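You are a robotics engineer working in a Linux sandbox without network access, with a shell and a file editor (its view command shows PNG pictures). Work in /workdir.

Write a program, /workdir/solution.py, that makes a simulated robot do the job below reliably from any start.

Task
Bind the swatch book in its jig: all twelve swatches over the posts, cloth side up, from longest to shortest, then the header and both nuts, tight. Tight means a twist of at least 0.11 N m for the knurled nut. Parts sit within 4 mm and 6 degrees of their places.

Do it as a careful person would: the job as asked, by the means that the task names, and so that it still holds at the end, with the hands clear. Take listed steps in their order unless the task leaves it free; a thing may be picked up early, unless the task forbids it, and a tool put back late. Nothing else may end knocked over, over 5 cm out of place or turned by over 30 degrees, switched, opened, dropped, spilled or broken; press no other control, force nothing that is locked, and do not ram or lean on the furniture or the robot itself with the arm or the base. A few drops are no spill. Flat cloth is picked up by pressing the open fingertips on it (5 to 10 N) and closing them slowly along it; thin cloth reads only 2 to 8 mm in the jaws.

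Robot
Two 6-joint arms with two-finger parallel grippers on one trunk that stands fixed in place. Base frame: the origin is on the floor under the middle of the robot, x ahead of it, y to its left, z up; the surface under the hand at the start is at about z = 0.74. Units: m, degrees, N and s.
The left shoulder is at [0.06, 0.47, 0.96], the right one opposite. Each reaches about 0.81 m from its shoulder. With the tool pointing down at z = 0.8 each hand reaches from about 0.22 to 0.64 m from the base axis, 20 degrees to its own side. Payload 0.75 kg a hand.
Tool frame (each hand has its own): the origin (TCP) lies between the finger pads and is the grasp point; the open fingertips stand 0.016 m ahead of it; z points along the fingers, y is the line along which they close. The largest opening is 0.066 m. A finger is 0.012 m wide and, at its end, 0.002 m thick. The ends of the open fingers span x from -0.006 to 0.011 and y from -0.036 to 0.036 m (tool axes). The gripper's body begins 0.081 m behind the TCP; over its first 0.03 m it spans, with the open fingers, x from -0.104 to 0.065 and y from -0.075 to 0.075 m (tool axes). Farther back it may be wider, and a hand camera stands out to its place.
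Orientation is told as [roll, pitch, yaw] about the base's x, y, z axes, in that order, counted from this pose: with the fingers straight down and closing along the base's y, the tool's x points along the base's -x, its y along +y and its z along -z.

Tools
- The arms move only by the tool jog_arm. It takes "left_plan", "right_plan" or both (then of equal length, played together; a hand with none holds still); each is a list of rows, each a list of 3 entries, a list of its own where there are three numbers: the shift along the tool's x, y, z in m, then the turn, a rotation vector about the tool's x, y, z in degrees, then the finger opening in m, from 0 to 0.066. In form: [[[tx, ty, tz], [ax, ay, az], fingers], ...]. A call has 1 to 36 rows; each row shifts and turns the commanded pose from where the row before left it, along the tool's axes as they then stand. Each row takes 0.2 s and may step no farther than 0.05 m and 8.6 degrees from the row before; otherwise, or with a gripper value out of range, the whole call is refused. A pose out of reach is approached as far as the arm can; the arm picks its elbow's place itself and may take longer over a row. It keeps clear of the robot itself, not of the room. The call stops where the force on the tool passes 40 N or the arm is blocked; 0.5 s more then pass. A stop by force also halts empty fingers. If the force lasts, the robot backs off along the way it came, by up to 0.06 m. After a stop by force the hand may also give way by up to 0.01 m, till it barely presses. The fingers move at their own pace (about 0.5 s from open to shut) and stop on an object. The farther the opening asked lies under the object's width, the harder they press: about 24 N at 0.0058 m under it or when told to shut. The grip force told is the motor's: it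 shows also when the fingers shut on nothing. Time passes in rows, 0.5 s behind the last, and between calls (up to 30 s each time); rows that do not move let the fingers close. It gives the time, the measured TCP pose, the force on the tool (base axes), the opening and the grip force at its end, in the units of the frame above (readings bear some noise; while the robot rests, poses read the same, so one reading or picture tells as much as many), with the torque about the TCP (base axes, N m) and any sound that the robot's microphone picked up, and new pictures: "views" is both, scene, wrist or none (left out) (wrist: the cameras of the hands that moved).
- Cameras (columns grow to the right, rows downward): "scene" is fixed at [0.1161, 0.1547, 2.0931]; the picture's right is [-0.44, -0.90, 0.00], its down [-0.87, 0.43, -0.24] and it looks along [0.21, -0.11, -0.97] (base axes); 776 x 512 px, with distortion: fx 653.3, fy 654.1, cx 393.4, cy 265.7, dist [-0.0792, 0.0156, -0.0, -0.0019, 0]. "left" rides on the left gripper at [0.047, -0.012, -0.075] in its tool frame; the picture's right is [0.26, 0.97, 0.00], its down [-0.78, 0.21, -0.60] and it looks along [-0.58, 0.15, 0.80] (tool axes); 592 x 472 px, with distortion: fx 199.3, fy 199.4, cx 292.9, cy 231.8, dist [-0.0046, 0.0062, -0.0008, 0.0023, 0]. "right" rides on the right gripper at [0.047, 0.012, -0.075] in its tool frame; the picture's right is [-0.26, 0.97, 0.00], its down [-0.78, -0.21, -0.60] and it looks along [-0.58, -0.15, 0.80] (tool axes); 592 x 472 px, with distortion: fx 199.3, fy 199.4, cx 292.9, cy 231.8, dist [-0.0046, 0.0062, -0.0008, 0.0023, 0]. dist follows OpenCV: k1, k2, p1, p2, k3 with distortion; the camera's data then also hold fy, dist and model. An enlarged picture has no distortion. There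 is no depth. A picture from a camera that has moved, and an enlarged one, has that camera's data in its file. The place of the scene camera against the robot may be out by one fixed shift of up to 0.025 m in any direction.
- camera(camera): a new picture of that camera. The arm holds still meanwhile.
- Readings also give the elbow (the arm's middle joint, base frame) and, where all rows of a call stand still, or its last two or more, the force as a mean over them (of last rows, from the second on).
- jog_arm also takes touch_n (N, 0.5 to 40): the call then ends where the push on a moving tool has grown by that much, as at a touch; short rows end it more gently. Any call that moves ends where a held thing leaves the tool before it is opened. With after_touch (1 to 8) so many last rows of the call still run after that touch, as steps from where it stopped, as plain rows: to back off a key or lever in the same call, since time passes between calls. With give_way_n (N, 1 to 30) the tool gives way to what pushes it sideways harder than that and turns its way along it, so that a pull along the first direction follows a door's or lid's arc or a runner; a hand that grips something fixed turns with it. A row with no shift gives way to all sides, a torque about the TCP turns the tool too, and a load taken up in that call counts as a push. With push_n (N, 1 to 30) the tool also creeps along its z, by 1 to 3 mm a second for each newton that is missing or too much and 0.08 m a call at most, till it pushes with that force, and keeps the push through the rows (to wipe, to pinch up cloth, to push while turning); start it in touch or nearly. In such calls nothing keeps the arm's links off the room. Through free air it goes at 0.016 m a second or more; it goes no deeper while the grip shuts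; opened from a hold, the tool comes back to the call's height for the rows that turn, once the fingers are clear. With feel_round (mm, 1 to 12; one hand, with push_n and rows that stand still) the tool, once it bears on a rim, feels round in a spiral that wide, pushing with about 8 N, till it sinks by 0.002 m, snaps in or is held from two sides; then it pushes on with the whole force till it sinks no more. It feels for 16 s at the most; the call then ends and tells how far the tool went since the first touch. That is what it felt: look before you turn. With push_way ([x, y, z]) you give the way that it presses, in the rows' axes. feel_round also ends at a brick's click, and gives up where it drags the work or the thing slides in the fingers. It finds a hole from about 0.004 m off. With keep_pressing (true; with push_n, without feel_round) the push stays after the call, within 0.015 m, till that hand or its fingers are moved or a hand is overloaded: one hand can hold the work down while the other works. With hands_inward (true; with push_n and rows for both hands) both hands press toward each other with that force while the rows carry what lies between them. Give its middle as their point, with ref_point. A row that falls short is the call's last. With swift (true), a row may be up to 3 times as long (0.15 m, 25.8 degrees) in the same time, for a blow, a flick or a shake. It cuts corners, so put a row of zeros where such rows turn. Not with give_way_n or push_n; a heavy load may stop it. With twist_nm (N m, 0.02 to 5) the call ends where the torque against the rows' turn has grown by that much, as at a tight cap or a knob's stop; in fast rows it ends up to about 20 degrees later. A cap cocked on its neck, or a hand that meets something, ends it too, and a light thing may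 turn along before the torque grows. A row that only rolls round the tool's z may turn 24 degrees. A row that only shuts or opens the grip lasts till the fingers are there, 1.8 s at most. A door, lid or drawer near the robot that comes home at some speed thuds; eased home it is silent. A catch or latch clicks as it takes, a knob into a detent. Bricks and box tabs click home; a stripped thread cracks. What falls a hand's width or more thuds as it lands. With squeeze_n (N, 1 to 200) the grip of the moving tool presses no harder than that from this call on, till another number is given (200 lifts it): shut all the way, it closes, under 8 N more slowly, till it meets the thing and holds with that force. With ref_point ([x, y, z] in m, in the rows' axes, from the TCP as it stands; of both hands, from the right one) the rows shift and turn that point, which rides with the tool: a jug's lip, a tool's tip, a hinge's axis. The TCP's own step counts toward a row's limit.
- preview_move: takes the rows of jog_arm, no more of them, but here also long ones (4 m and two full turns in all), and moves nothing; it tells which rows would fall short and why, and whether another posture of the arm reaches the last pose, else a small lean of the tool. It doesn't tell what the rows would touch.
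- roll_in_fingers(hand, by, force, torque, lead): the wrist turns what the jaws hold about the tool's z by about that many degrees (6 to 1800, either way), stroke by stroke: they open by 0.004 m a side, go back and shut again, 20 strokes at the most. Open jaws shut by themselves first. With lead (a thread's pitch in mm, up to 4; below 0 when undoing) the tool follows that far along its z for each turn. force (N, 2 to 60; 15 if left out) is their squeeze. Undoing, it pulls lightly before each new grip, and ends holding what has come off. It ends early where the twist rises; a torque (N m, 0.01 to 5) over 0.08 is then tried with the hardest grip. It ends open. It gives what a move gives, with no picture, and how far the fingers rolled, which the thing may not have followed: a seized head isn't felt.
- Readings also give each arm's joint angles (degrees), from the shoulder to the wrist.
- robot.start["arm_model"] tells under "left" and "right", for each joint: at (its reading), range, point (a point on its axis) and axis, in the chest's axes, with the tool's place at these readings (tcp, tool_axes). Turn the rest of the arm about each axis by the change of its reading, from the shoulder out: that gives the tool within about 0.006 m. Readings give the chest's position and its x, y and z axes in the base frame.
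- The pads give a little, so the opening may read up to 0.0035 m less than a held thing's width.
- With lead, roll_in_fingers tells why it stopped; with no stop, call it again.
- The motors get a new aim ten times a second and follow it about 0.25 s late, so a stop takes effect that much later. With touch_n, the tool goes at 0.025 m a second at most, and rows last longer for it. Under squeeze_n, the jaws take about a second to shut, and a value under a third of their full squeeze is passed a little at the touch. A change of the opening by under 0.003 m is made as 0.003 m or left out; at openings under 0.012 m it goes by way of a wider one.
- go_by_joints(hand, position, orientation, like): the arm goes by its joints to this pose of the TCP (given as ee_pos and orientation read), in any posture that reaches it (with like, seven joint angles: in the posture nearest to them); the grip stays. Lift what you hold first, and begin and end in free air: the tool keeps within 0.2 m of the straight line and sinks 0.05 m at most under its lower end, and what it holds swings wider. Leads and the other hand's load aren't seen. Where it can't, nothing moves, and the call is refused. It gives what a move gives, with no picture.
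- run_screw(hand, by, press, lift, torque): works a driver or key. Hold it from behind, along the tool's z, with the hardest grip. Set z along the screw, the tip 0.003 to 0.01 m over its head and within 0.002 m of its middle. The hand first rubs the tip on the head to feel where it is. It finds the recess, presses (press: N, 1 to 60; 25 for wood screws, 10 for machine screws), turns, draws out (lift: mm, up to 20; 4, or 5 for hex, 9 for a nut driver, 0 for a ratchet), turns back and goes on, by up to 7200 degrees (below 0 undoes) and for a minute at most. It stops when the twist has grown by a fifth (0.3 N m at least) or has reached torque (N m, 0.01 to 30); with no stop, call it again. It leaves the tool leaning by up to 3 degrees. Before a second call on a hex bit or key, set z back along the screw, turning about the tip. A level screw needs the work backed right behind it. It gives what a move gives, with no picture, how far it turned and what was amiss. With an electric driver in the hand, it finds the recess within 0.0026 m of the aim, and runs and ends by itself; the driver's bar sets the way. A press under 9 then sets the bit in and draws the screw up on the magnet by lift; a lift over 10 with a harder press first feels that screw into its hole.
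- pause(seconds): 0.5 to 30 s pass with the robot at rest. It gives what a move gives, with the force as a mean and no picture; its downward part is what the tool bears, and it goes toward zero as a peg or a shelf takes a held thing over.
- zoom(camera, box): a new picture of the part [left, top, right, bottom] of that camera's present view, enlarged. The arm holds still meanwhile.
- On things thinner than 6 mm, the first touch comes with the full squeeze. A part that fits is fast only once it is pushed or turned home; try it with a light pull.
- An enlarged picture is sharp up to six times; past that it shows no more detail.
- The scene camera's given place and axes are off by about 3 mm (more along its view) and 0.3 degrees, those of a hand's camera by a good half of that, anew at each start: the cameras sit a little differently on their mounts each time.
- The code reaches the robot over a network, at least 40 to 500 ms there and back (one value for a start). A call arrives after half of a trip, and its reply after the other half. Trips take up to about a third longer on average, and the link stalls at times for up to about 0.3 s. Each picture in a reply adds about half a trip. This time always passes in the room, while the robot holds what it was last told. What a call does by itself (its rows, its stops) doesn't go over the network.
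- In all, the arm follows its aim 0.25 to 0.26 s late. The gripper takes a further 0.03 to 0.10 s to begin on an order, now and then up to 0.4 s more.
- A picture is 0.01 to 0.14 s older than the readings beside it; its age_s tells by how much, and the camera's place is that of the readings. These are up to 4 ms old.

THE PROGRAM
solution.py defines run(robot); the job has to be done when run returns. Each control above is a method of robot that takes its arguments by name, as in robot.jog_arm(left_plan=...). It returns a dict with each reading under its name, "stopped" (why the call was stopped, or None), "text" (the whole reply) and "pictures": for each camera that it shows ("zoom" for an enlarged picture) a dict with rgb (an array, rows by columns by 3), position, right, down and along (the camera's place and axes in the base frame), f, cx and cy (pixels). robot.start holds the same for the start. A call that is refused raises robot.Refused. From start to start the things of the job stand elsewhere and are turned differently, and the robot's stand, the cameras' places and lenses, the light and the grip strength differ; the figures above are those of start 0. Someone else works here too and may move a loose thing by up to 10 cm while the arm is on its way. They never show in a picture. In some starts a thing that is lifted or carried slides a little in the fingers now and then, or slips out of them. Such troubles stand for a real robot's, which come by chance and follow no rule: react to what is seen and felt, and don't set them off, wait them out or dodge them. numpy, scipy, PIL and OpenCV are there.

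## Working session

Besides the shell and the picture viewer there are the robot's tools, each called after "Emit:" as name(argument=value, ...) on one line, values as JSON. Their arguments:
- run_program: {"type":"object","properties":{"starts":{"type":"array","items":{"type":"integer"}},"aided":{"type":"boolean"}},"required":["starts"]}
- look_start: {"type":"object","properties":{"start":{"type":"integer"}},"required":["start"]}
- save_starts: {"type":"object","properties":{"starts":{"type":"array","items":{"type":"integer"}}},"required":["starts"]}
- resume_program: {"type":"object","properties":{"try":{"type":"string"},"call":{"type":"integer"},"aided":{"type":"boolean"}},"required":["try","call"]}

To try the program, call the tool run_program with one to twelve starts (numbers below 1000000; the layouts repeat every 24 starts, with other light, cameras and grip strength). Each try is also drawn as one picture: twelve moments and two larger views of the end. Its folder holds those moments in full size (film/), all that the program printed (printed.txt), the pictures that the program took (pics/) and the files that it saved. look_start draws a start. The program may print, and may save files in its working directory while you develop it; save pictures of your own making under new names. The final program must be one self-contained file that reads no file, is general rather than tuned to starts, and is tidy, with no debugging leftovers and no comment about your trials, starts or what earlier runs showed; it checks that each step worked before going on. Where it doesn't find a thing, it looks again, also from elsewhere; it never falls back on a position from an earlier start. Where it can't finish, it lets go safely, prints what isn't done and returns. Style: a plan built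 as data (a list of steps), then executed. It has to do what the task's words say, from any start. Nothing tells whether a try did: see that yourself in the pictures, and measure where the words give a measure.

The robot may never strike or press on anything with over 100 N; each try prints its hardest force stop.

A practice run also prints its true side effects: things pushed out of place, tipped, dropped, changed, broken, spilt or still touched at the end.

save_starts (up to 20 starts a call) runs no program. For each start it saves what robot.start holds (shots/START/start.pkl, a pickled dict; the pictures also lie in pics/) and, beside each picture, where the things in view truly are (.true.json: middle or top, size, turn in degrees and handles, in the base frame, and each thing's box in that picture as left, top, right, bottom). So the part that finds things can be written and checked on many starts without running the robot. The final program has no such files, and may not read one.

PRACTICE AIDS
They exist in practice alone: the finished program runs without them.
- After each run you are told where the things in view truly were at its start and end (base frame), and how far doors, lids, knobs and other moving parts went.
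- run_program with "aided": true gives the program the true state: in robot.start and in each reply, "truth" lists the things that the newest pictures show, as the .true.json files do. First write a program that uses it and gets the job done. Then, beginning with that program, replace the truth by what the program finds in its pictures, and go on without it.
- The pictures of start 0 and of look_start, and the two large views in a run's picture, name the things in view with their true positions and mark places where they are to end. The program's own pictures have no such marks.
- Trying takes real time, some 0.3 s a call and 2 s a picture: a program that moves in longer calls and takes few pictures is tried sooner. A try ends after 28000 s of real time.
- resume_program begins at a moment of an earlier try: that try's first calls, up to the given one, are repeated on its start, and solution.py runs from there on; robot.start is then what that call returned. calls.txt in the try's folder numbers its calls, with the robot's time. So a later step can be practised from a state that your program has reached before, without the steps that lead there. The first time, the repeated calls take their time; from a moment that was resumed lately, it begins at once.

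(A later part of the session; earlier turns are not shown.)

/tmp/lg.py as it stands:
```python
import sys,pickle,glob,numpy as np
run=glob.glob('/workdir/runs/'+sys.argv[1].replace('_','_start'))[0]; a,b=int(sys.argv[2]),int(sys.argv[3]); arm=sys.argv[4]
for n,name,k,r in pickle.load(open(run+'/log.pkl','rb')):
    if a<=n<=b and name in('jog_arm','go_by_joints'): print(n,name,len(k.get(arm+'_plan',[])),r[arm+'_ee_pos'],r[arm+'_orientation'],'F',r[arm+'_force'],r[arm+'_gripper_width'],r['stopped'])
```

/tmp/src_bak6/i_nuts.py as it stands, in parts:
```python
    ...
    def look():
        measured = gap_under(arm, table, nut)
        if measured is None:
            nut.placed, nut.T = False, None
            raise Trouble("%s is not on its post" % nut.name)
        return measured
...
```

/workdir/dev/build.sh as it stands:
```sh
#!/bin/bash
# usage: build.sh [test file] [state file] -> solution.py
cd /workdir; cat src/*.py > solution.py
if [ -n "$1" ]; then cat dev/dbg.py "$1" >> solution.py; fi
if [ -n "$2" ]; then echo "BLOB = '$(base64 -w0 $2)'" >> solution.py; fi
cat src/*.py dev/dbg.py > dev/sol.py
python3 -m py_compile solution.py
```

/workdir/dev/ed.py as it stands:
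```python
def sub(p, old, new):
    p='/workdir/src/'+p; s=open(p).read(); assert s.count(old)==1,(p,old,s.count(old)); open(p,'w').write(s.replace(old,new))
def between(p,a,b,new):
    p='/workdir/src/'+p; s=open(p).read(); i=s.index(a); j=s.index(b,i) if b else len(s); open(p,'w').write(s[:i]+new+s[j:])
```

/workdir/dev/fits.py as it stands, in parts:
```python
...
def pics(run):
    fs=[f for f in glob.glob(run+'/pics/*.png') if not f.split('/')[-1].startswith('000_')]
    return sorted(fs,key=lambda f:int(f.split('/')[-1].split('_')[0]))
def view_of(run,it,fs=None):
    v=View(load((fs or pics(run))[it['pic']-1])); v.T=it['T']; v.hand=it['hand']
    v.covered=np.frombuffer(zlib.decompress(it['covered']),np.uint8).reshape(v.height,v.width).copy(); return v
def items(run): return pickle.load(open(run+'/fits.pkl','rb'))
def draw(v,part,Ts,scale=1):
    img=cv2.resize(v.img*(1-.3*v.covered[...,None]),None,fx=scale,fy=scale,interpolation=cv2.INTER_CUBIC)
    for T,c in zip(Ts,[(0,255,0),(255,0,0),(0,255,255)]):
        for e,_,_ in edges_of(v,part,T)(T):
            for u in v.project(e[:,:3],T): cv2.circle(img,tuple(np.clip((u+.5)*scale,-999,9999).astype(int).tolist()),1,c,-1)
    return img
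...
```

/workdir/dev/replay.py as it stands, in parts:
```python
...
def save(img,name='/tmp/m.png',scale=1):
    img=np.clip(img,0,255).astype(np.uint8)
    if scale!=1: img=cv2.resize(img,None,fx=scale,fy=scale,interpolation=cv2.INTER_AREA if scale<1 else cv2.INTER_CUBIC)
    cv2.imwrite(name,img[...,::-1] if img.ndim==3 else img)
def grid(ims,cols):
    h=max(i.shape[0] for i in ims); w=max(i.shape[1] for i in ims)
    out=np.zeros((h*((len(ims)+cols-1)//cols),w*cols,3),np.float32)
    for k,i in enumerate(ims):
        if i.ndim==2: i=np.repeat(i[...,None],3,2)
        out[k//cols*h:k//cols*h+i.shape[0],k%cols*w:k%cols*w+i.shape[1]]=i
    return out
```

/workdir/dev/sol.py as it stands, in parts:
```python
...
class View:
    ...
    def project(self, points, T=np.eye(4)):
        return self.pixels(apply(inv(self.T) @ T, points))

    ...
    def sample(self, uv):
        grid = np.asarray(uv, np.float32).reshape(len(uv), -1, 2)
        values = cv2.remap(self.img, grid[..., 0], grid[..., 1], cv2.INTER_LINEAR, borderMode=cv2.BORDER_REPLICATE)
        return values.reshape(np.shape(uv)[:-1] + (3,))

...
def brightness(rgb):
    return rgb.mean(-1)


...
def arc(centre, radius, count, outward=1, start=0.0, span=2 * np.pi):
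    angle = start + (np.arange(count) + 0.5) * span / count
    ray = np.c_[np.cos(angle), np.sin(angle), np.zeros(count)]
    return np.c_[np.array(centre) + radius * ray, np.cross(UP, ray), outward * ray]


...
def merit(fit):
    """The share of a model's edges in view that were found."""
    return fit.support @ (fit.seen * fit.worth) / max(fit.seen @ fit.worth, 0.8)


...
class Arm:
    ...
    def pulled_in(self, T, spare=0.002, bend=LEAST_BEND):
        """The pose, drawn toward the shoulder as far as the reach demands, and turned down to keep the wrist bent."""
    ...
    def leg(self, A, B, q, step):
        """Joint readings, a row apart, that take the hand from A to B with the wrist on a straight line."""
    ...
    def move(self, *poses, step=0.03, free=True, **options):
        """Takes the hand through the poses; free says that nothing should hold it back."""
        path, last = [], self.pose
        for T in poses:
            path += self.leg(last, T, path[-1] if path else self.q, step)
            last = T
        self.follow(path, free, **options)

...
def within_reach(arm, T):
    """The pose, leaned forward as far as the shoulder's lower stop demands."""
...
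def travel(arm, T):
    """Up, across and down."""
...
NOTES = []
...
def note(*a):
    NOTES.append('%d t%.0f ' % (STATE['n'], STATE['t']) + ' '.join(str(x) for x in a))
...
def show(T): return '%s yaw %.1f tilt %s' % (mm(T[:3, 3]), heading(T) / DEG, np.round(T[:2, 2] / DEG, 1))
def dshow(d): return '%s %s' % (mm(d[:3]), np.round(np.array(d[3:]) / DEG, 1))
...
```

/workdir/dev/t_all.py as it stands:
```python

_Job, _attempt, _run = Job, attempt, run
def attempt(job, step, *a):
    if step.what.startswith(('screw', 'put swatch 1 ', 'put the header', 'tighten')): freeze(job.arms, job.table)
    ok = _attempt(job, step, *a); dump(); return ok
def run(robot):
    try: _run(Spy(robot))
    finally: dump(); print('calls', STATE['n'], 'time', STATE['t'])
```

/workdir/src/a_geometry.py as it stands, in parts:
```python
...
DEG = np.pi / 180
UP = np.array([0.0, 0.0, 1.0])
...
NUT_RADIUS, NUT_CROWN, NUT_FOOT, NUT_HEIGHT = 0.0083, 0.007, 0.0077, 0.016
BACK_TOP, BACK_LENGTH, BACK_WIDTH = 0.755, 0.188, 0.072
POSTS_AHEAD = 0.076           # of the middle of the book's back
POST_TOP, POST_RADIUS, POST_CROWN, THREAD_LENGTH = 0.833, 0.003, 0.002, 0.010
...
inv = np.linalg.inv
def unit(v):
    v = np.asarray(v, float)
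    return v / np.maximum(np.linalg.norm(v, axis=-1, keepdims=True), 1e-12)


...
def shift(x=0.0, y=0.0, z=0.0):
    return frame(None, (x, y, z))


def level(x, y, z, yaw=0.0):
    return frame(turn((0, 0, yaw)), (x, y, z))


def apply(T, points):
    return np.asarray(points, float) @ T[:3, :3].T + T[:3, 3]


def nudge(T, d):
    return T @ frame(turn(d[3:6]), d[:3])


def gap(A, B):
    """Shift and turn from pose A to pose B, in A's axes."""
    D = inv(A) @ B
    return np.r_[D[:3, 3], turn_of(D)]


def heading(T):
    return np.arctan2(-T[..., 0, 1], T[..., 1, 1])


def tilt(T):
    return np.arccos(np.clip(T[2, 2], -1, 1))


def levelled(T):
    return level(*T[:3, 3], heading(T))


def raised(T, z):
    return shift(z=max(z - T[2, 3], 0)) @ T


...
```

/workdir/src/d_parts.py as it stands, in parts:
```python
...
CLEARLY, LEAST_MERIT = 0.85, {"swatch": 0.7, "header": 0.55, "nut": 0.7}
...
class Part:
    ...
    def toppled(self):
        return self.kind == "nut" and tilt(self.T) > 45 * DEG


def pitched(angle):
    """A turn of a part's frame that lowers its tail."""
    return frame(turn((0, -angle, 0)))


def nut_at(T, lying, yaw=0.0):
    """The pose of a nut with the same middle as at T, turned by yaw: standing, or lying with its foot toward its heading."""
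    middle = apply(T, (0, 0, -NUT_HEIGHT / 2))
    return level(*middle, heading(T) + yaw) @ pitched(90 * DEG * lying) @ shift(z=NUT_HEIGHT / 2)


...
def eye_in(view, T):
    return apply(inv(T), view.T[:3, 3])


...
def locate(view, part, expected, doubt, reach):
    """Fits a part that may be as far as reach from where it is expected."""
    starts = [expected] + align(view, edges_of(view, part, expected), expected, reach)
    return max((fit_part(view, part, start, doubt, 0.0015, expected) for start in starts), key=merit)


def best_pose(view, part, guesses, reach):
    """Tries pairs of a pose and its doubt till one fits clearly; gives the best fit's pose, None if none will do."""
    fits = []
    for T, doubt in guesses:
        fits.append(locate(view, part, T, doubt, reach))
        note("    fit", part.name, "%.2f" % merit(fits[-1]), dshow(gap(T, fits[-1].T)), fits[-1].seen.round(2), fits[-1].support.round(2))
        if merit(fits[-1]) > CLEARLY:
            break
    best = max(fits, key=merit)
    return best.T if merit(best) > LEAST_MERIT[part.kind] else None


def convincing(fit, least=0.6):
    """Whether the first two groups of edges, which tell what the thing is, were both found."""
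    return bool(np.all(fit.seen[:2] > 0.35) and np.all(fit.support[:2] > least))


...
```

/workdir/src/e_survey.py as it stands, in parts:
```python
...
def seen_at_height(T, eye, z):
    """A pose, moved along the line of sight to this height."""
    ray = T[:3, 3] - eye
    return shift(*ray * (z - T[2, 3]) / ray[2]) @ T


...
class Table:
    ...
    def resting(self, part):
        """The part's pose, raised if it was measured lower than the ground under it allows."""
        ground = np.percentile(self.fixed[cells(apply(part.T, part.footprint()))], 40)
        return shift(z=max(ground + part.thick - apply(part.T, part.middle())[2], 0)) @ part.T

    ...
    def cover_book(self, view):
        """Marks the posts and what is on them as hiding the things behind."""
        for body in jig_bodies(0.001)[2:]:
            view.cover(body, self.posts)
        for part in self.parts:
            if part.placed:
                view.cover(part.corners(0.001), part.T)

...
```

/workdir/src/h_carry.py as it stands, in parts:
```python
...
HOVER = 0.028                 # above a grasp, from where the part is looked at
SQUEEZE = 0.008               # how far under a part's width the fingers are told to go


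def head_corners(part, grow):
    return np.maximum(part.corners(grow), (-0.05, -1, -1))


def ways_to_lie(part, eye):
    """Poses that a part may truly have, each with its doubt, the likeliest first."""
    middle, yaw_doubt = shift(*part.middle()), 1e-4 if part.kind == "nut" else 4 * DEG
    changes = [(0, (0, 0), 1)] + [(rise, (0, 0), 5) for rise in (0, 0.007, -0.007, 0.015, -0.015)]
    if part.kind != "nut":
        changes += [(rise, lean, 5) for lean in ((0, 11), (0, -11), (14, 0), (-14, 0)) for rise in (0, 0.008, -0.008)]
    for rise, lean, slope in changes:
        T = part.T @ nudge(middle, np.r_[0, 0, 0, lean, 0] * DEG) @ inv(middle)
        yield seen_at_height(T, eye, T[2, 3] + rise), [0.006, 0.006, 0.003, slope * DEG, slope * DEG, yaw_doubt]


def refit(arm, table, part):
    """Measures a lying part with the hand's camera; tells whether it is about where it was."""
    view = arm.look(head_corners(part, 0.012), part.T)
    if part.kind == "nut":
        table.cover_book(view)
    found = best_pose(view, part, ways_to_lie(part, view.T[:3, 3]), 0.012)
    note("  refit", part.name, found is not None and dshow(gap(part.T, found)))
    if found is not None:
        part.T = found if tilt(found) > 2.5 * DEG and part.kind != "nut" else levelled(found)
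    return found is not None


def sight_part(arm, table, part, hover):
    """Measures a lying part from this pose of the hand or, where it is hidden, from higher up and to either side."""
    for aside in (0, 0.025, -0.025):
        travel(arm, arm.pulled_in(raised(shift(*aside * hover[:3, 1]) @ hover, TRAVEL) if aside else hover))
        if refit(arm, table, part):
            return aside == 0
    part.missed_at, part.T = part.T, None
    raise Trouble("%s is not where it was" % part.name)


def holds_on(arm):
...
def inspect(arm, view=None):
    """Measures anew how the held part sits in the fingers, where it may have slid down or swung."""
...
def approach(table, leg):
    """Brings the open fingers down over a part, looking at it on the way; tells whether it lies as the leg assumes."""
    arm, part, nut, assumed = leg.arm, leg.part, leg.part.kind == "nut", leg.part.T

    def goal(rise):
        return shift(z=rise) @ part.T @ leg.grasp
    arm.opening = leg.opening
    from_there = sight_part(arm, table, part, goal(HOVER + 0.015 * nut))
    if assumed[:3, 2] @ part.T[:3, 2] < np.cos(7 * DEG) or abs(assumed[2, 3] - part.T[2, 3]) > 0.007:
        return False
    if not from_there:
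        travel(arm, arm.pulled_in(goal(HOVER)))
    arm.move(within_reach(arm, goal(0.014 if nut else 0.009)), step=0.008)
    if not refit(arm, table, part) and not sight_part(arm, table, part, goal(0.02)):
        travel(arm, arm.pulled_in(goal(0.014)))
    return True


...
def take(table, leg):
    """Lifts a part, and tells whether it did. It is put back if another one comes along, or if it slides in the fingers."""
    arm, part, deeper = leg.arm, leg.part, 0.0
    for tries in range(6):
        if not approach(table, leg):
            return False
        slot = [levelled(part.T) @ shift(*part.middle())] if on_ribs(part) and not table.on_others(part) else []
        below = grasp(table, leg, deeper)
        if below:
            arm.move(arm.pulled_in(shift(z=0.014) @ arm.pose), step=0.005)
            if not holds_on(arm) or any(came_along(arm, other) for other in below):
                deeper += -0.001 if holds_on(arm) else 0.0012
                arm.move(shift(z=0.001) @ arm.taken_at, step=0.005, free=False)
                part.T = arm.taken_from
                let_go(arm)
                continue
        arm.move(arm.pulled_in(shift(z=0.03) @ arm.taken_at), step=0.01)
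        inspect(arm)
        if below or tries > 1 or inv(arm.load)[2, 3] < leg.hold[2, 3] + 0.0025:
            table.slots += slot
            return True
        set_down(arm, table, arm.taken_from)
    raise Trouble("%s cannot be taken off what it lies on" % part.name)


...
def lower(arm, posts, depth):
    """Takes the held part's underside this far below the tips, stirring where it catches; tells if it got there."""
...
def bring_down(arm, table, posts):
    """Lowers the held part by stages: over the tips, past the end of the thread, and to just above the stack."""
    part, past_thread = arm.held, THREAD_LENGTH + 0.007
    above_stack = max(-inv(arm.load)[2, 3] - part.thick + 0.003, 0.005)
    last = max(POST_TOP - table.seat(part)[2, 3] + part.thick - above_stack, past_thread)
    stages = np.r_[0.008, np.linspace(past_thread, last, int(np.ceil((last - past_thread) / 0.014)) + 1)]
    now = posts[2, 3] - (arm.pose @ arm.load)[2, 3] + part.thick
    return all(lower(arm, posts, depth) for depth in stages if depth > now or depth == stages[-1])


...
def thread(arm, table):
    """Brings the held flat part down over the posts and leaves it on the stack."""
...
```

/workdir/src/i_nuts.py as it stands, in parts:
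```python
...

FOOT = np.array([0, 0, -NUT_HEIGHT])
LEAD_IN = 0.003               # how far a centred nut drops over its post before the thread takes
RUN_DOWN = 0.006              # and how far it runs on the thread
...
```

View /tmp/m.png

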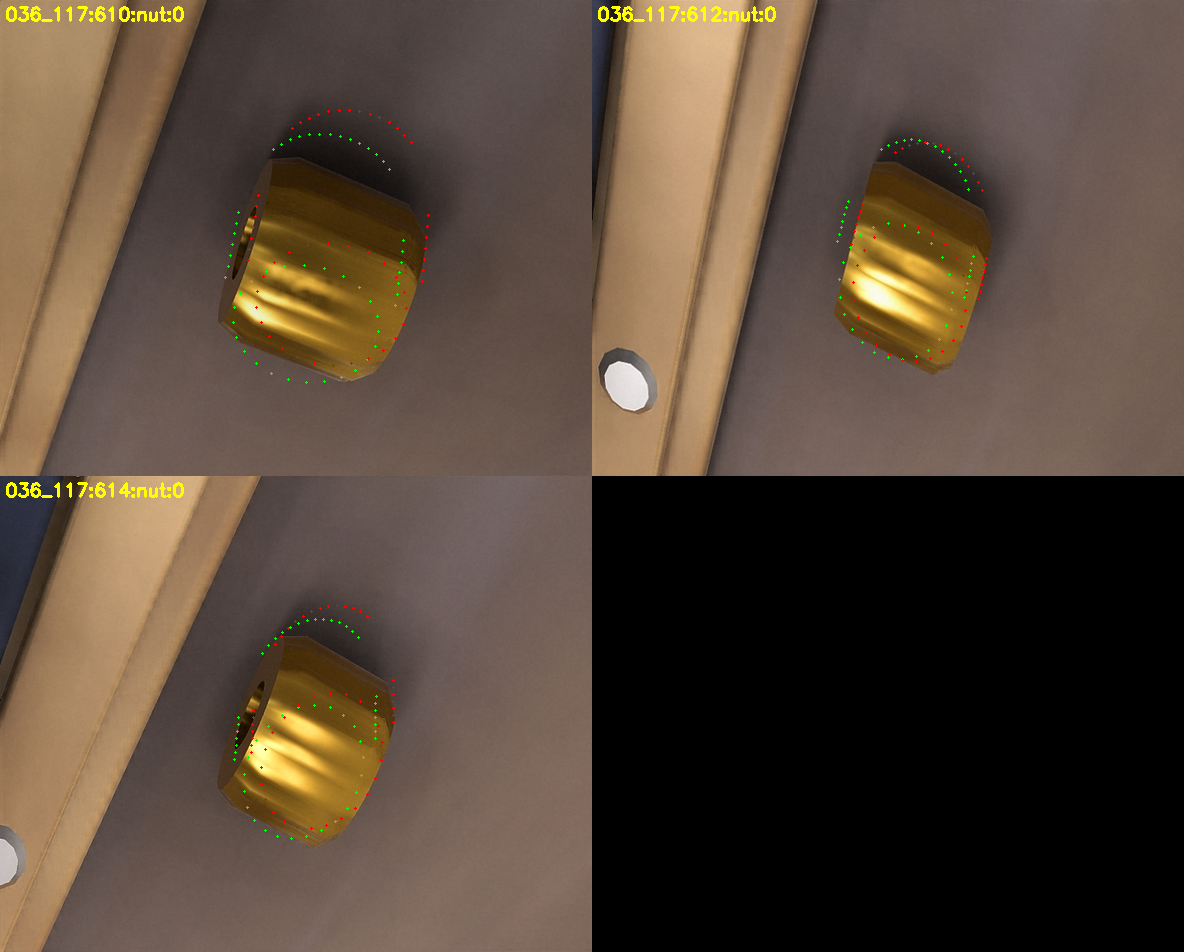

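```bash
cd /workdir; cat dev/t_nutdrop.py dev/synth_lying.py; grep -B22 -A6 "askew" runs/036_start120/notes.txt | grep -v "   fit" | cut -c1-170; for r in runs/036*; do echo $r $(grep -c "DEPTH" $r/notes.txt) $(grep "DEPTH" $r/notes.txt | grep -vc "left 0 \|right 0 ") $(grep -c "== LEG" $r/notes.txt) $(grep -c TURN $r/notes.txt); done
```

```text
def run(robot):
    robot = Spy(robot)
    try:
        job = Job(robot); table = job.table
        for step in make_plan(job)[:5]: attempt(job, step)
        freeze(job.arms, table)
        def nuts(): 
            robot.camera(camera='scene'); return [t for t in robot.truth if 'nut' in t['name']]
        job.use(None); tr = nuts()
        off = np.mean([n.T[:2, 3] for n in table.nuts], axis=0) - np.mean([t['centre'][:2] for t in tr], axis=0)
        for k, nut in enumerate(table.nuts):
            leg = route(job.arms, table, nut); arm = job.use(leg.arm)
            take(table, leg)
            goal = nut.T[:2, 3] - (0.015, 0)
            T = shift(*goal, 0.835) @ pointing(np.arccos(-leg.hold[2, 2]) + 62 * DEG, arm.azimuth(nut.T) + (0.5 - k) * arm.side * 0.6)
            arm.move(arm.pulled_in(raised(arm.pose, TRAVEL)), raised(T, TRAVEL), T)
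            arm.held = None; arm.grip(0.03); robot.pause(seconds=2)
            job.use(None); tr = nuts(); note('DROP', mm(goal - off), [(t['centre'], t['yaw'], t['tilt']) for t in tr])
            table.survey(); note('FOUND', [None if n.T is None else mm(n.T[:2, 3] - off) for n in table.nuts])
        for t in tr:
            if t['tilt'] > 30:
                p = np.r_[t['centre'][:2] + off, t['centre'][2]]
                arm = job.use(min(job.arms, key=lambda a: np.linalg.norm(a.points[1, :2] - p[:2]))); arm.opening = OPEN
                for yaw in (-135, -90, -45, 0, 45, 90, 135, 170):
                    try:
                        travel(arm, arm.pulled_in(shift(*p + 0.045 * UP) @ frame(turn((0, 0, arm.azimuth(shift(*p)))) @ turn((0, -20 * DEG, 0))) @ pointing(0, yaw * DEG)))
                        v = arm.look(table.nuts[0].corners(0.014), shift(*p + 0.008 * UP)); locate(v, table.nuts[0], shift(*p + 0.008 * UP), [0.006] * 3 + [DEG] * 3, 0.012)
                        note('LOOK', yaw, t['centre'], t['yaw'], t['tilt'])
                    except Trouble as e: note('no', yaw, e)
        job.use(None)
    finally: dump()
    print('\n'.join(n for n in NOTES if 'DROP' in n or 'FOUND' in n))
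import sys; sys.path.insert(0,'/workdir/dev')
from synth import *
def one(k):
    rng=np.random.default_rng(k); s=k%24; arms,tb=synth(s)
    for p in tb.swatches+[tb.header]: p.T=tb.seat(p); p.placed=True
    nut=tb.nuts[0]; h=widened(tb.heights(nut),0.011)
    while True:
        x,y=rng.uniform(.3,.68),tb.posts[1,3]+rng.uniform(-.22,.22)
        if h[cells(np.array([x,y]))]<TABLE+.001 and tb.top[cells(np.array([x,y]))]: break
    yaw=rng.uniform(-180,180); nut.T=nut_at(level(x,y,TABLE+NUT_HEIGHT+.0003,yaw*DEG),True); out=[]; t0=time.time()
    for n in range(3):
        l=route(arms,tb,nut)
        if l is None: out.append('FAIL'); break
        G=nut.T@l.grasp; P=l.stop@l.hold
        out.append('%s %d>%d%s(%.0f)'%(l.arm.name[0],lean_of(G),lean_of(P),'L' if tilt(l.stop)>1 else 'U',l.cost)); nut.T=l.stop
        if not nut.toppled(): break
    return '%d (%.2f %.2f|%.2f %.2f) %d: %s %.0fs'%(s,x,y,x-tb.posts[0,3],y-tb.posts[1,3],yaw,' '.join(out),time.time()-t0)
if __name__=='__main__':
    from multiprocessing import Pool
    cv2.setNumThreads(1)
    for r in Pool(2).imap(one,range(int(sys.argv[1]))): print(r,flush=True)
312 t455   inspect [ 0.1  0.  -0.1] [-0.  -0.1  0.1] at [527.9  17.7 823. ] yaw -0.0 tilt [-8.1 -3. ] depth 8.6
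312 t455   DEPTH swatch 7 right 2.0 17.0 14.0 [ 0.6 -0.1]
313 t456    lowered [ 0.  -0.5  2.2]
314 t456   inspect [ 0. -0.  0.] [0.1 0.1 0.3] at [527.1  16.7 810.4] yaw 0.0 tilt [-7.  -3.1] depth 8.6
314 t456   DEPTH swatch 7 right 0 29.7 26.6 [-0.2 -1. ]
315 t458    lowered [1.5 0.6 8.3]
316 t458   inspect [ 0. -0. -0.] [-0.1 -0.2 -0.2] at [528.8  17.7 803.8] yaw -0.6 tilt [-7.6 -3.7] depth 8.4
316 t458   DEPTH swatch 7 right 0 42.4 32.9 [ 1.5 -0.1]
317 t464    lowered [1.8 0.3 7.5]
318 t464   inspect [-0.1 -0.  -0. ] [0.1 0.3 0.1] at [528.8  18.  803.2] yaw -0.2 tilt [-7.3 -3.3] depth 8.6
318 t464   DEPTH swatch 7 right 1.3 42.4 33.7 [1.6 0.3]
319 t470    lowered [1.9 0.4 7.4]
320 t470   inspect [-0.1 -0.   0. ] [0.  0.2 0.1] at [528.8  18.1 802.8] yaw -0.1 tilt [-7.2 -3.1] depth 8.8
320 t470   DEPTH swatch 7 right 2.0 42.4 34.2 [1.6 0.4]
321 t476    lowered [1.9 0.5 6.8]
322 t476   inspect [-0.1 -0.   0.1] [0. 0. 0.] at [528.7  18.  802.2] yaw -0.0 tilt [-7.  -2.9] depth 8.9
322 t476   DEPTH swatch 7 right 2.8 42.4 34.9 [1.4 0.2]
322 t476 !!!! Trouble('swatch 7 sits too far askew in the fingers')
324 t480   inspect [ 0.1  0.  -0.1] [-0.1 -0.3 -0.1] at [ 576.9 -221.7  780.9] yaw 1.3 tilt [-0.7  0.1] depth 8.6
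325 t482    settle 0 [0.9 0.5 1.1] 0.0
330 t487   refit swatch 7 [ 1.2  0.8 -0.2] [-0.2 -0.1  0.2]
340 t494 ==== STEP put swatch 7 over the posts 1
runs/036_start116 63 7 15 70
runs/036_start117 89 28 29 30
runs/036_start118 69 14 23 65
runs/036_start119 90 28 21 64
runs/036_start120 88 26 17 75
runs/036_start121 69 13 20 59
runs/036_start122 60 5 17 71
runs/036_start123 62 7 21 61
```

```bash
cd /workdir; grep -v "   fit" runs/036_start120/notes.txt | grep -A75 "STEP put swatch 7 over the posts 0" | cut -c1-150 | head -62; python3 /tmp/lg.py 036_120 313 324 right
```

```text
283 t397 ==== STEP put swatch 7 over the posts 0
283 t397 == LEG swatch 7 right cost 2.8 lean 30 [ 575.7 -221.4  759. ] yaw 1.6 tilt [0. 0.] 
286 t409   refit swatch 7 [ 0.5  0.4 -0.9] [-0.3 -0.3 -0.3]
288 t410   refit swatch 7 [-0.1 -0.2  0.4] [-0.2 -0.1  0.1]
289 t411   down 5.0 [-0.1  1.5  1. ] {}
290 t413   grip 56.9 22.7 [0.8 1.9 0.6]
292 t414   inspect [ 0.5 -0.   1. ] [-0.8 -0.3 -0.1] at [ 575.2 -220.3  788.9] yaw 1.5 tilt [-0.1  0.4] depth 7.6
295 t419   inspect [-0.1 -0.   0.1] [0.2 0.2 0.4] at [488.8  14.  820. ] yaw 0.3 tilt [0.6 0. ] depth 7.9
295 t419    post score 1.52 fall 155
295 t419    post score 1.63 fall 153
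295 t419   posts [0.4 2.4 0.1]
297 t422   inspect [ 0.2  0.  -0.1] [-0.2 -0.2 -0.5] at [525.9  15.2 841.9] yaw -0.7 tilt [-0.   0.4] depth 7.6
297 t422    settle 0 [-1.  -2.3  0.5] 0.2
298 t423    settle 1 [-1.1 -0.2 -2.1] 0.0
299 t424    lowered [-1.4  1.2  4.6]
300 t424   inspect [-0.2 -0.   2.7] [-0.  -3.1  0. ] at [525.4  18.4 837.5] yaw 0.0 tilt [-3.5 -0.2] depth 8.0
300 t424   DEPTH swatch 7 right 0 8.0 0.6 [-1.9  0.7]
301 t430    lowered [-0.8  0.4 -0.1]
302 t430   inspect [-0.3  0.1  4.4] [ 0.1 -5.2 -0. ] at [525.4  17.5 837.2] yaw 0.2 tilt [-8.5 -0.5] depth 8.4
302 t430   DEPTH swatch 7 right 1.3 8.0 0.7 [-1.8 -0.2]
303 t436    lowered [ 0.3 -1.6  1.4]
304 t436   inspect [-0.   0.   0.1] [ 0.  -0.2  0. ] at [526.6  15.7 838.9] yaw -0.2 tilt [-9.  -0.5] depth 8.3
304 t436   DEPTH swatch 7 right 2.0 8.0 -1.0 [-0.6 -2.1]
305 t441    lowered [-0.5 -1.9 -4.2]
306 t441   inspect [-0.  0.  0.] [-0.  0. -0.] at [525.9  15.4 833.2] yaw -0.1 tilt [-8.7 -0.7] depth 8.3
306 t441   DEPTH swatch 7 right 2.8 8.0 4.6 [-1.4 -2.3]
307 t443    lowered [0.8 0.9 7.4]
308 t443   inspect [0.1 0.  0.7] [ 0.  -0.8  0. ] at [527.8  18.2 829.2] yaw 0.1 tilt [-7.8 -3. ] depth 8.4
308 t443   DEPTH swatch 7 right 0 17.0 7.8 [0.5 0.4]
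309 t449    lowered [0.7 0.6 1.1]
310 t449   inspect [-0.2  0.   1.1] [ 0.1 -1.1 -0.1] at [527.5  17.8 824. ] yaw -0.2 tilt [-8.2 -3.2] depth 8.7
310 t449   DEPTH swatch 7 right 1.3 17.0 12.9 [0.2 0.1]
311 t455    lowered [1.  0.9 0.2]
312 t455   inspect [ 0.1  0.  -0.1] [-0.  -0.1  0.1] at [527.9  17.7 823. ] yaw -0.0 tilt [-8.1 -3. ] depth 8.6
312 t455   DEPTH swatch 7 right 2.0 17.0 14.0 [ 0.6 -0.1]
313 t456    lowered [ 0.  -0.5  2.2]
314 t456   inspect [ 0. -0.  0.] [0.1 0.1 0.3] at [527.1  16.7 810.4] yaw 0.0 tilt [-7.  -3.1] depth 8.6
314 t456   DEPTH swatch 7 right 0 29.7 26.6 [-0.2 -1. ]
315 t458    lowered [1.5 0.6 8.3]
316 t458   inspect [ 0. -0. -0.] [-0.1 -0.2 -0.2] at [528.8  17.7 803.8] yaw -0.6 tilt [-7.6 -3.7] depth 8.4
316 t458   DEPTH swatch 7 right 0 42.4 32.9 [ 1.5 -0.1]
317 t464    lowered [1.8 0.3 7.5]
318 t464   inspect [-0.1 -0.  -0. ] [0.1 0.3 0.1] at [528.8  18.  803.2] yaw -0.2 tilt [-7.3 -3.3] depth 8.6
318 t464   DEPTH swatch 7 right 1.3 42.4 33.7 [1.6 0.3]
319 t470    lowered [1.9 0.4 7.4]
320 t470   inspect [-0.1 -0.   0. ] [0.  0.2 0.1] at [528.8  18.1 802.8] yaw -0.1 tilt [-7.2 -3.1] depth 8.8
320 t470   DEPTH swatch 7 right 2.0 42.4 34.2 [1.6 0.4]
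321 t476    lowered [1.9 0.5 6.8]
322 t476   inspect [-0.1 -0.   0.1] [0. 0. 0.] at [528.7  18.  802.2] yaw -0.0 tilt [-7.  -2.9] depth 8.9
322 t476   DEPTH swatch 7 right 2.8 42.4 34.9 [1.4 0.2]
322 t476 !!!! Trouble('swatch 7 sits too far askew in the fingers')
324 t480   inspect [ 0.1  0.  -0.1] [-0.1 -0.3 -0.1] at [ 576.9 -221.7  780.9] yaw 1.3 tilt [-0.7  0.1] depth 8.6
325 t482    settle 0 [0.9 0.5 1.1] 0.0
330 t487   refit swatch 7 [ 1.2  0.8 -0.2] [-0.2 -0.1  0.2]
340 t494 ==== STEP put swatch 7 over the posts 1
342 t504   stack swatch 6 [-0.   0.5 -2.5] [0.3 0.3 0.5] [1.   1.   0.55 0.   1.  ] [0.75 0.94 1.   0.   1.  ]
342 t504 == LEG swatch 7 right cost 2.8 lean 30 [ 577.2 -220.9  758.3] yaw 1.7 tilt [ 0. -0.] 
345 t516   refit swatch 7 [ 0.3  0.8 -0.4] [-0.2 -0.1 -0.1]
347 t517   refit swatch 7 [-0.3 -0.2 -0.1] [-0.3 -0.1 -0.1]
348 t518   down 5.0 [ 0.5 -1.1 -0.7] {}
349 t520   grip 56.9 23.1 [ 0.1 -0.4 -0.9]
351 t521   inspect [0.  0.  1.3] [ 0.1 -0.   0. ] at [ 576.5 -221.3  789.4] yaw 1.7 tilt [-0.1 -0.3] depth 9.7
313 jog_arm 3 [0.4781, 0.0286, 0.8154] [1.8, -30.0, 1.7] F [-6.2, -8.2, 3.0] 0.0569 None
315 jog_arm 3 [0.4794, 0.0304, 0.8085] [2.7, -30.3, 0.8] F [-0.4, 1.3, 6.5] 0.0569 None
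317 jog_arm 26 [0.4798, 0.0299, 0.8077] [2.1, -30.3, 1.3] F [-9.7, -14.4, 6.3] 0.0569 None
319 jog_arm 26 [0.4799, 0.03, 0.8076] [1.8, -30.4, 1.4] F [-7.0, -10.3, 6.5] 0.0569 None
321 jog_arm 26 [0.48, 0.0299, 0.8072] [1.5, -30.2, 1.6] F [-10.1, -14.6, 6.3] 0.0569 None
323 jog_arm 17 [0.5309, -0.2104, 0.7891] [-2.5, -22.2, 6.0] F [0.9, 0.9, 2.6] 0.0569 None
```

```bash
cd /workdir; grep -l LOOK runs/*/notes.txt; cat > /tmp/e3.py <<'EOF'
from ed import *
sub('d_parts.py','''    fits = []
    for T, doubt in guesses:
        fits.append(locate(view, part, T, doubt, reach))
        note("    fit", part.name, "%.2f" % merit(fits[-1]), dshow(gap(T, fits[-1].T)), fits[-1].seen.round(2), fits[-1].support.round(2))
        if merit(fits[-1]) > CLEARLY:
            break
    best = max(fits, key=merit)
    return best.T if merit(best) > LEAST_MERIT[part.kind] else None
''','''    best, least = None, LEAST_MERIT[part.kind]
    for T, doubt in guesses:
        fit = locate(view, part, T, doubt, reach)
        note("    fit", part.name, "%.2f" % merit(fit), dshow(gap(T, fit.T)), fit.seen.round(2), fit.support.round(2))
        if merit(fit) > CLEARLY:
            return fit.T
        if merit(fit) > least:
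            best, least = fit.T, merit(fit)
        least += 0.008
    return best
''')
sub('d_parts.py','''    """Tries pairs of a pose and its doubt till one fits clearly; gives the best fit's pose, None if none will do."""''',
'''    """Tries pairs of a pose and its doubt, asking more of each later one; gives the best fit's pose, None if none will do."""''')
sub('d_parts.py','''def convincing(fit, least=0.6):''','''def right_way_round(view, T):
    """The pose of a lying nut, end for end if the end that faces the camera shows so: only the foot has a hole."""
    facing = unit(eye_in(view, T) - FOOT / 2)[2]
    centre = FOOT * (facing < 0)
    face, hole = (np.concatenate([brightness(view.sample(view.project(arc(centre, r, 24)[:, :3], T))) for r in radii])
                  for radii in ((0.0048, 0.0058), (0.001, 0.002, 0.0028)))
    holed = np.percentile(hole, 20) < 0.6 * np.percentile(face, 30)
    note("  end", "%.2f" % facing, np.percentile(hole, [5, 20, 50]).round(), np.percentile(face, [10, 30, 50]).round(), holed)
    return nut_at(T, True, np.pi * (abs(facing) > 0.2 and holed == (facing > 0)))


def convincing(fit, least=0.6):''')
sub('i_nuts.py','''FOOT = np.array([0, 0, -NUT_HEIGHT])
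''','')
sub('a_geometry.py','''BACK_TOP, BACK_LENGTH''','''FOOT = np.array([0, 0, -NUT_HEIGHT])
BACK_TOP, BACK_LENGTH''')
sub('d_parts.py','''    middle = apply(T, (0, 0, -NUT_HEIGHT / 2))
    return level(*middle, heading(T) + yaw) @ pitched(90 * DEG * lying) @ shift(z=NUT_HEIGHT / 2)''',
'''    return level(*apply(T, FOOT / 2), heading(T) + yaw) @ pitched(90 * DEG * lying) @ shift(*-FOOT / 2)''')
between('h_carry.py','def ways_to_lie','def sight_part','''def ways_to_lie(part, eye):
    """Poses that a flat part may truly have, each with its doubt, the likeliest first."""
    middle = shift(*part.middle())
    changes = [(0, (0, 0), 1)] + [(rise, (0, 0), 5) for rise in RISES]
    changes += [(rise, lean, 5) for lean in ((0, 11), (0, -11), (14, 0), (-14, 0)) for rise in (0, 0.008, -0.008)]
    for rise, lean, slope in changes:
        T = part.T @ nudge(middle, np.r_[0, 0, 0, lean, 0] * DEG) @ inv(middle)
        yield seen_at_height(T, eye, T[2, 3] + rise), [0.006, 0.006, 0.003, slope * DEG, slope * DEG, 4 * DEG]


def ways_to_stand(nut, eye):
    """The same for a nut, which may also have toppled."""
    T = nut_at(nut.T, False)
    standing = [(seen_at_height(T, eye, T[2, 3] + rise), [0.006, 0.006, 0.003, DEG, DEG, 1e-4]) for rise in RISES]
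    lying = [(nut_at(T, True, yaw * DEG), [0.003, 0.006, 0.006, 15 * DEG, 2 * DEG, 1e-4]) for yaw in (0, 30, -30, 60, -60, 90)]
    return lying + standing if nut.toppled() else standing + lying


def refit(arm, table, part):
    """Measures a lying part with the hand's camera; tells whether it is about where it was."""
    view, nut = arm.look(head_corners(part, 0.012), part.T), part.kind == "nut"
    if nut:
        table.cover_book(view)
    found = best_pose(view, part, (ways_to_stand if nut else ways_to_lie)(part, view.T[:3, 3]), 0.012)
    note("  refit", part.name, found is not None and dshow(gap(part.T, found)))
    if found is not None:
        part.T = found if tilt(found) > (45 if nut else 2.5) * DEG else levelled(found)
        if part.toppled():
            part.T = right_way_round(view, found)
    return found is not None


''')
sub('h_carry.py','''SQUEEZE = 0.008               # how far under a part's width the fingers are told to go
''','''SQUEEZE = 0.008               # how far under a part's width the fingers are told to go
RISES = (0, 0.007, -0.007, 0.015, -0.015)          # by which a part may lie higher than it was thought to
''')
sub('h_carry.py','''    arm.opening = leg.opening
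    from_there = sight_part(arm, table, part, goal(HOVER + 0.015 * nut))
    if assumed[:3, 2] @ part.T[:3, 2] < np.cos(7 * DEG) or abs(assumed[2, 3] - part.T[2, 3]) > 0.007:
        return False
    if not from_there:
        travel(arm, arm.pulled_in(goal(HOVER)))
    arm.move(within_reach(arm, goal(0.014 if nut else 0.009)), step=0.008)
    if not refit(arm, table, part) and not sight_part(arm, table, part, goal(0.02)):
        travel(arm, arm.pulled_in(goal(0.014)))
    return True
''','''
    def as_assumed(slack):
        return assumed[:3, 2] @ part.T[:3, 2] > np.cos(slack * 7 * DEG) and abs(assumed[2, 3] - part.T[2, 3]) < slack * 0.007
    arm.opening = leg.opening
    from_there = sight_part(arm, table, part, goal(HOVER + 0.015 * nut))
    if not as_assumed(1):
        return False
    if not from_there:
        travel(arm, arm.pulled_in(goal(HOVER)))
    arm.move(within_reach(arm, goal(0.014 if nut else 0.009)), step=0.008)
    if not refit(arm, table, part) and not sight_part(arm, table, part, goal(0.02)) and as_assumed(2):
        travel(arm, arm.pulled_in(goal(0.014)))
    return as_assumed(2)
''')
sub('h_carry.py','''        arm.move(arm.pulled_in(shift(z=0.03) @ arm.taken_at), step=0.01)
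        inspect(arm)
        if below or tries > 1 or inv(arm.load)[2, 3] < leg.hold[2, 3] + 0.0025:
''','''        posts_in_sight = np.linalg.norm(apply(arm.taken_at, arm.mount[:3, 3] / 2)[:2] - table.posts[:2, 3]) < 0.08
        arm.move(arm.pulled_in(raised(shift(z=0.03) @ arm.taken_at, (POST_TOP + 0.015) * posts_in_sight)), step=0.01)
        inspect(arm)
        if below or tries > 1 or (arm.taken_at @ arm.load)[2, 3] > arm.taken_from[2, 3] - 0.0025:
''')
sub('h_carry.py','''    """Lowers the held part by stages: over the tips, past the end of the thread, and to just above the stack."""''',
'''    """Lowers the held part by stages to just above the stack; tells whether it got past the end of the thread."""''')
sub('h_carry.py','''    return all(lower(arm, posts, depth) for depth in stages if depth > now or depth == stages[-1])
''','''    for depth in stages:
        if (depth > now or depth == last) and not lower(arm, posts, depth):
            return depth > past_thread + 0.005
    return True
''')
sub('e_survey.py','''        return shift(z=max(ground + part.thick - apply(part.T, part.middle())[2], 0)) @ part.T''',
'''        return shift(z=max(ground + part.thick / 2 - apply(part.T, part.middle() - UP * part.thick / 2)[2], 0)) @ part.T''')
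EOF
PYTHONPATH=dev python3 /tmp/e3.py && dev/build.sh dev/t_all.py; cat > /tmp/l1.py <<'EOF'
import sys; sys.path.insert(0,'/workdir/dev')
from fits import *
run='runs/036_start117'; fs=pics(run); out=[]; done=set()
for it in items(run):
    if it['name']=='locate' and it['part'][0]=='nut' and it['n'] in (610,612,614,650,652,654) and it['n'] not in done:
        done.add(it['n']); v=view_of(run,it,fs); part=Part(*it['part']); part.T=it['a'][0]; NOTES.clear()
        T=best_pose(v,part,ways_to_stand(part,v.T[:3,3]),0.012)
        if T is not None: T=right_way_round(v,T)
        print(it['n'],'\n'.join(NOTES[5:]), T is not None and show(T))
        if T is not None: out.append(draw(v,part,[T]))
save(grid(out,3),scale=.85)
EOF
python3 /tmp/l1.py
```

```text
610 0 t0     fit the left nut 0.77 [-1.4 -1.7 -1. ] [1.5 0.5 0. ] [1. 1.] [0.75 0.79]
0 t0     fit the left nut 0.71 [ 1.   3.4 -1.2] [-25.6   0.7   0. ] [1. 1.] [0.42 1.  ]
0 t0     fit the left nut 0.49 [-2.5 -3.2 -1.8] [26.8 -1.8 -0. ] [1. 1.] [0.42 0.57]
0 t0     fit the left nut 0.32 [-1.4 -2.3 -1.9] [ 7.2 -0.7 -0. ] [1. 1.] [0.46 0.18]
0 t0     fit the left nut 0.50 [-0.6  2.6  0.6] [-3.3  2.5  0. ] [1. 1.] [0.25 0.75]
0 t0     fit the left nut 0.46 [-1.  -3.1 -1.3] [ 8.6  0.6 -0. ] [1. 1.] [0.46 0.46]
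0 t0   end 0.19 [18. 23. 32.] [49. 50. 52.] True [566.8  90.9 746.5] yaw 1.5 tilt [-57.3  -1.5]
612 0 t0     fit the left nut 0.89 [-0.4 -1.4 -1.5] [ 2. -0.  0.] [1. 1.] [1.   0.79]
0 t0   end 0.04 [63. 83. 98.] [51. 62. 74.] False [567.2  91.2 747.6] yaw 2.0 tilt [-57.3  -2. ]
614 0 t0     fit the left nut 0.87 [-1.9 -1.6 -1. ] [ 1.4  0.7 -0. ] [1. 1.] [0.88 0.86]
0 t0   end 0.25 [14. 17. 31.] [49. 50. 51.] True [582.8  91.5 746.1] yaw -178.6 tilt [57.3  1.4]
650 0 t0     fit the left nut 0.76 [-1.5 -2.  -1.2] [ 1.4  0.6 -0. ] [1. 1.] [0.71 0.82]
0 t0     fit the left nut 0.56 [0.5 2.8 0.1] [-19.1  -0.8   0. ] [1. 1.] [0.54 0.57]
0 t0     fit the left nut 0.57 [ 3.6 -5.2 10.1] [29.5 -6.5 -0. ] [1. 1.] [1.   0.14]
0 t0     fit the left nut 0.33 [-0.1  1.8 -0.7] [-2.6 -0.1  0. ] [1. 1.] [0.33 0.32]
0 t0     fit the left nut 0.50 [-2.4  1.8 -1.1] [ 1.5  0.9 -0. ] [1. 1.] [0.25 0.75]
0 t0     fit the left nut 0.52 [-1.4 -3.7 -0.8] [ 9.6  0.7 -0. ] [1. 1.] [0.54 0.5 ]
0 t0   end 0.22 [14. 18. 29.] [47. 48. 49.] True [582.9  91.1 746.4] yaw -178.6 tilt [57.3  1.4]
652 0 t0     fit the left nut 1.00 [-0.2 -1.5 -1.3] [ 2.2 -0.4  0. ] [1. 1.] [1. 1.]
0 t0   end 0.04 [55. 59. 71.] [60. 64. 67.] False [567.1  91.3 747.8] yaw 2.2 tilt [-57.3  -2.2]
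654 0 t0     fit the left nut 0.84 [-1.7 -1.5 -1. ] [1.4 1.  0. ] [1. 1.] [0.79 0.89]
0 t0     fit the left nut 0.40 [ 0.6  0.2 -0.6] [-6.4  0.2  0. ] [1. 1.] [0.33 0.46]
0 t0     fit the left nut 0.34 [-0.   1.4  0.3] [ 1.2 -4.3 -0. ] [1. 1.] [0.21 0.46]
0 t0     fit the left nut 0.21 [ 1.3 -0.1 -1.3] [-4.8 -0.2  0. ] [1. 1.] [0.25 0.18]
0 t0     fit the left nut 0.42 [-2.3  2.4 -0.4] [ 0.3  0.2 -0. ] [1. 1.] [0.17 0.68]
0 t0     fit the left nut 0.56 [-5.7 -5.2  1.5] [ 8.3 -0.1 -0. ] [1. 1.] [0.62 0.5 ]
0 t0   end 0.27 [13. 16. 29.] [47. 48. 49.] True [582.8  91.7 746.2] yaw -178.6 tilt [57.3  1.4]
```

```bash
cd /workdir; cat > /tmp/e4.py <<'EOF'
from ed import *
sub('h_carry.py','''(arm.taken_at @ arm.load)[2, 3] > arm.taken_from[2, 3] - 0.0025:''','''inv(arm.load)[2, 3] < leg.hold[2, 3] + 0.0025:''')
sub('h_carry.py','''    lying = [(nut_at(T, True, yaw * DEG), [0.003, 0.006, 0.006, 15 * DEG, 2 * DEG, 1e-4]) for yaw in (0, 30, -30, 60, -60, 90)]''',
'''    lying = [(nut_at(T, True, (yaw + end) * DEG), [0.002, 0.006, 0.006, 15 * DEG, 2 * DEG, 1e-4])
             for yaw in (0, 30, -30, 60, -60, 90) for end in (0, 180)]''')
EOF
PYTHONPATH=dev python3 /tmp/e4.py && dev/build.sh dev/t_all.py; python3 /tmp/l1.py | grep -v "^0 t0     fit"; cat dev/t_nut3.py; ls runs/036_start117/*.bin
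```

```text
610 0 t0     fit the left nut 0.77 [-1.4 -1.7 -1. ] [1.5 0.5 0. ] [1. 1.] [0.75 0.79]
0 t0   end -0.16 [17. 24. 31.] [48. 50. 53.] True [582.4  92.9 748.5] yaw -177.3 tilt [57.2  2.7]
612 0 t0     fit the left nut 0.89 [-0.4 -1.4 -1.5] [ 2. -0.  0.] [1. 1.] [1.   0.79]
0 t0   end 0.04 [63. 83. 98.] [52. 62. 74.] False [567.2  91.3 747.6] yaw 2.0 tilt [-57.3  -2. ]
614 0 t0     fit the left nut 0.87 [-1.7 -1.5 -1. ] [ 1.4  0.7 -0. ] [1. 1.] [0.88 0.86]
0 t0   end 0.25 [13. 17. 32.] [49. 50. 51.] True [582.7  91.5 746.3] yaw -178.6 tilt [57.3  1.4]
650 0 t0     fit the left nut 0.75 [-1.5 -2.  -1.2] [1.3 0.6 0. ] [1. 1.] [0.71 0.79]
0 t0   end -0.20 [13. 19. 26.] [46. 47. 50.] True [582.5  92.5 748.3] yaw -177.3 tilt [57.2  2.7]
652 0 t0     fit the left nut 1.00 [-0.2 -1.5 -1.3] [ 2.2 -0.4  0. ] [1. 1.] [1. 1.]
0 t0   end 0.04 [54. 58. 71.] [60. 64. 67.] False [567.1  91.3 747.8] yaw 2.2 tilt [-57.3  -2.2]
654 0 t0     fit the left nut 0.86 [-1.5 -1.4 -1. ] [1.4 1.  0. ] [1. 1.] [0.83 0.89]
0 t0   end 0.27 [13. 16. 29.] [47. 48. 49.] True [582.7  91.8 746.4] yaw -178.6 tilt [57.3  1.4]
def true_of(robot, name, near=None):
    L=[t for t in (robot.truth or []) if t['name'].startswith(name)]
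    if near is not None: L=sorted(L,key=lambda t:np.hypot(t['centre'][0]-near[0]-.011,t['centre'][1]-near[1]-.005))
    return (L[0]['centre'],L[0]['yaw'],L[0]['tilt']) if L else None
def ft(arm):
    r=arm.reply; t=np.array(r[arm.name+'_ft_torque'])
    return round(float(t@arm.tcp[:3,2]),3)
def run(robot):
    robot = Spy(robot)
    arms, table = thaw(robot, BLOB)
    try:
        nut=table.nuts[0]; arm=arms[0]
        arm.move(shift(.50,.20,.86)@pointing(30*DEG,-70*DEG)); arm.move(shift(.545,.115,.785)@pointing(45*DEG,-75*DEG))
        v=arm.look(np.array([(.02,.06,-.095),(.045,.0,-.07),(.02,.0,-.095),(.045,.06,-.07)]),table.posts); V.append((STATE['pics'],v.T))
        v=arm.look(); V.append((STATE['pics'],v.T))
        for k in range(2):
            leg=route(arms,table,nut)
            try: take(table,nut,leg); break
            except Trouble as e:
                note(e); travel(arm,park_pose(arm)); keep=table.fixed; table.survey(); table.fixed=keep; table.nuts.sort(key=lambda n:-n.T[1,3]); nut=table.nuts[0]; nut.post=.02
        start_nut(arm,table)
        seat=table.seat(nut); hold=leg.hold; s=stroke_of(arm,seat,hold); a=arm.azimuth(seat); note('stroke',s/DEG)
        tight=0; now=a-45*DEG
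        for k in range(30):
            swing_round(arm,nut.T[:3,3],hold,now,a+s)
            view,H=sight_header(arm,table,nut,nut.T); f=locate(view,nut,nut.T,[.003,.003,.002,DEG,DEG,1e-4],.005); nut.T=level(*f.T[:3,3])
            note('BACK',k,'gap',mm(apply(inv(H)@nut.T,FOOT)),f.support.round(2),true_of(robot,'knurled',arm.pose[:2,3]))
            arm.settle(level(*nut.T[:3,3],a+s)@hold,across=.0015,tries=2); arm.grip(.008); now=a-s
            tw=[.1,.15,.2,.25,.3,.4,.5][tight]
            try:
                swing_round(arm,nut.T[:3,3]-.0005*UP,hold,a+s,a-s,free=False,twist_nm=tw); note('  free',tw,ft(arm),mm(arm.miss(level(*nut.T[:3,3],a-s)@hold))); arm.grip(NUT_OPENING)
                if tight>2: break
            except Trouble as e:
                now=heading(arm.pose); note('  STOP',tw,'after %.0f'%((a+s-now)/DEG),ft(arm),e); arm.grip(NUT_OPENING); tight+=k>13
                arm.move(arm.pulled_in(shift(z=.03)@arm.pose)); arm.swing_to(arm.pose); arm.move(level(*nut.T[:3,3],now)@hold,step=.008)
                if tight>6: break
        arm.look()
    except Exception:
        traceback.print_exc(limit=-3)
    finally:
        dump(V=V)
V = []
runs/036_start117/state_582.bin
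runs/036_start117/state_608.bin
runs/036_start117/state_694.bin
runs/036_start117/state_792.bin
runs/036_start117/state_945.bin
runs/036_start117/state_97.bin
```

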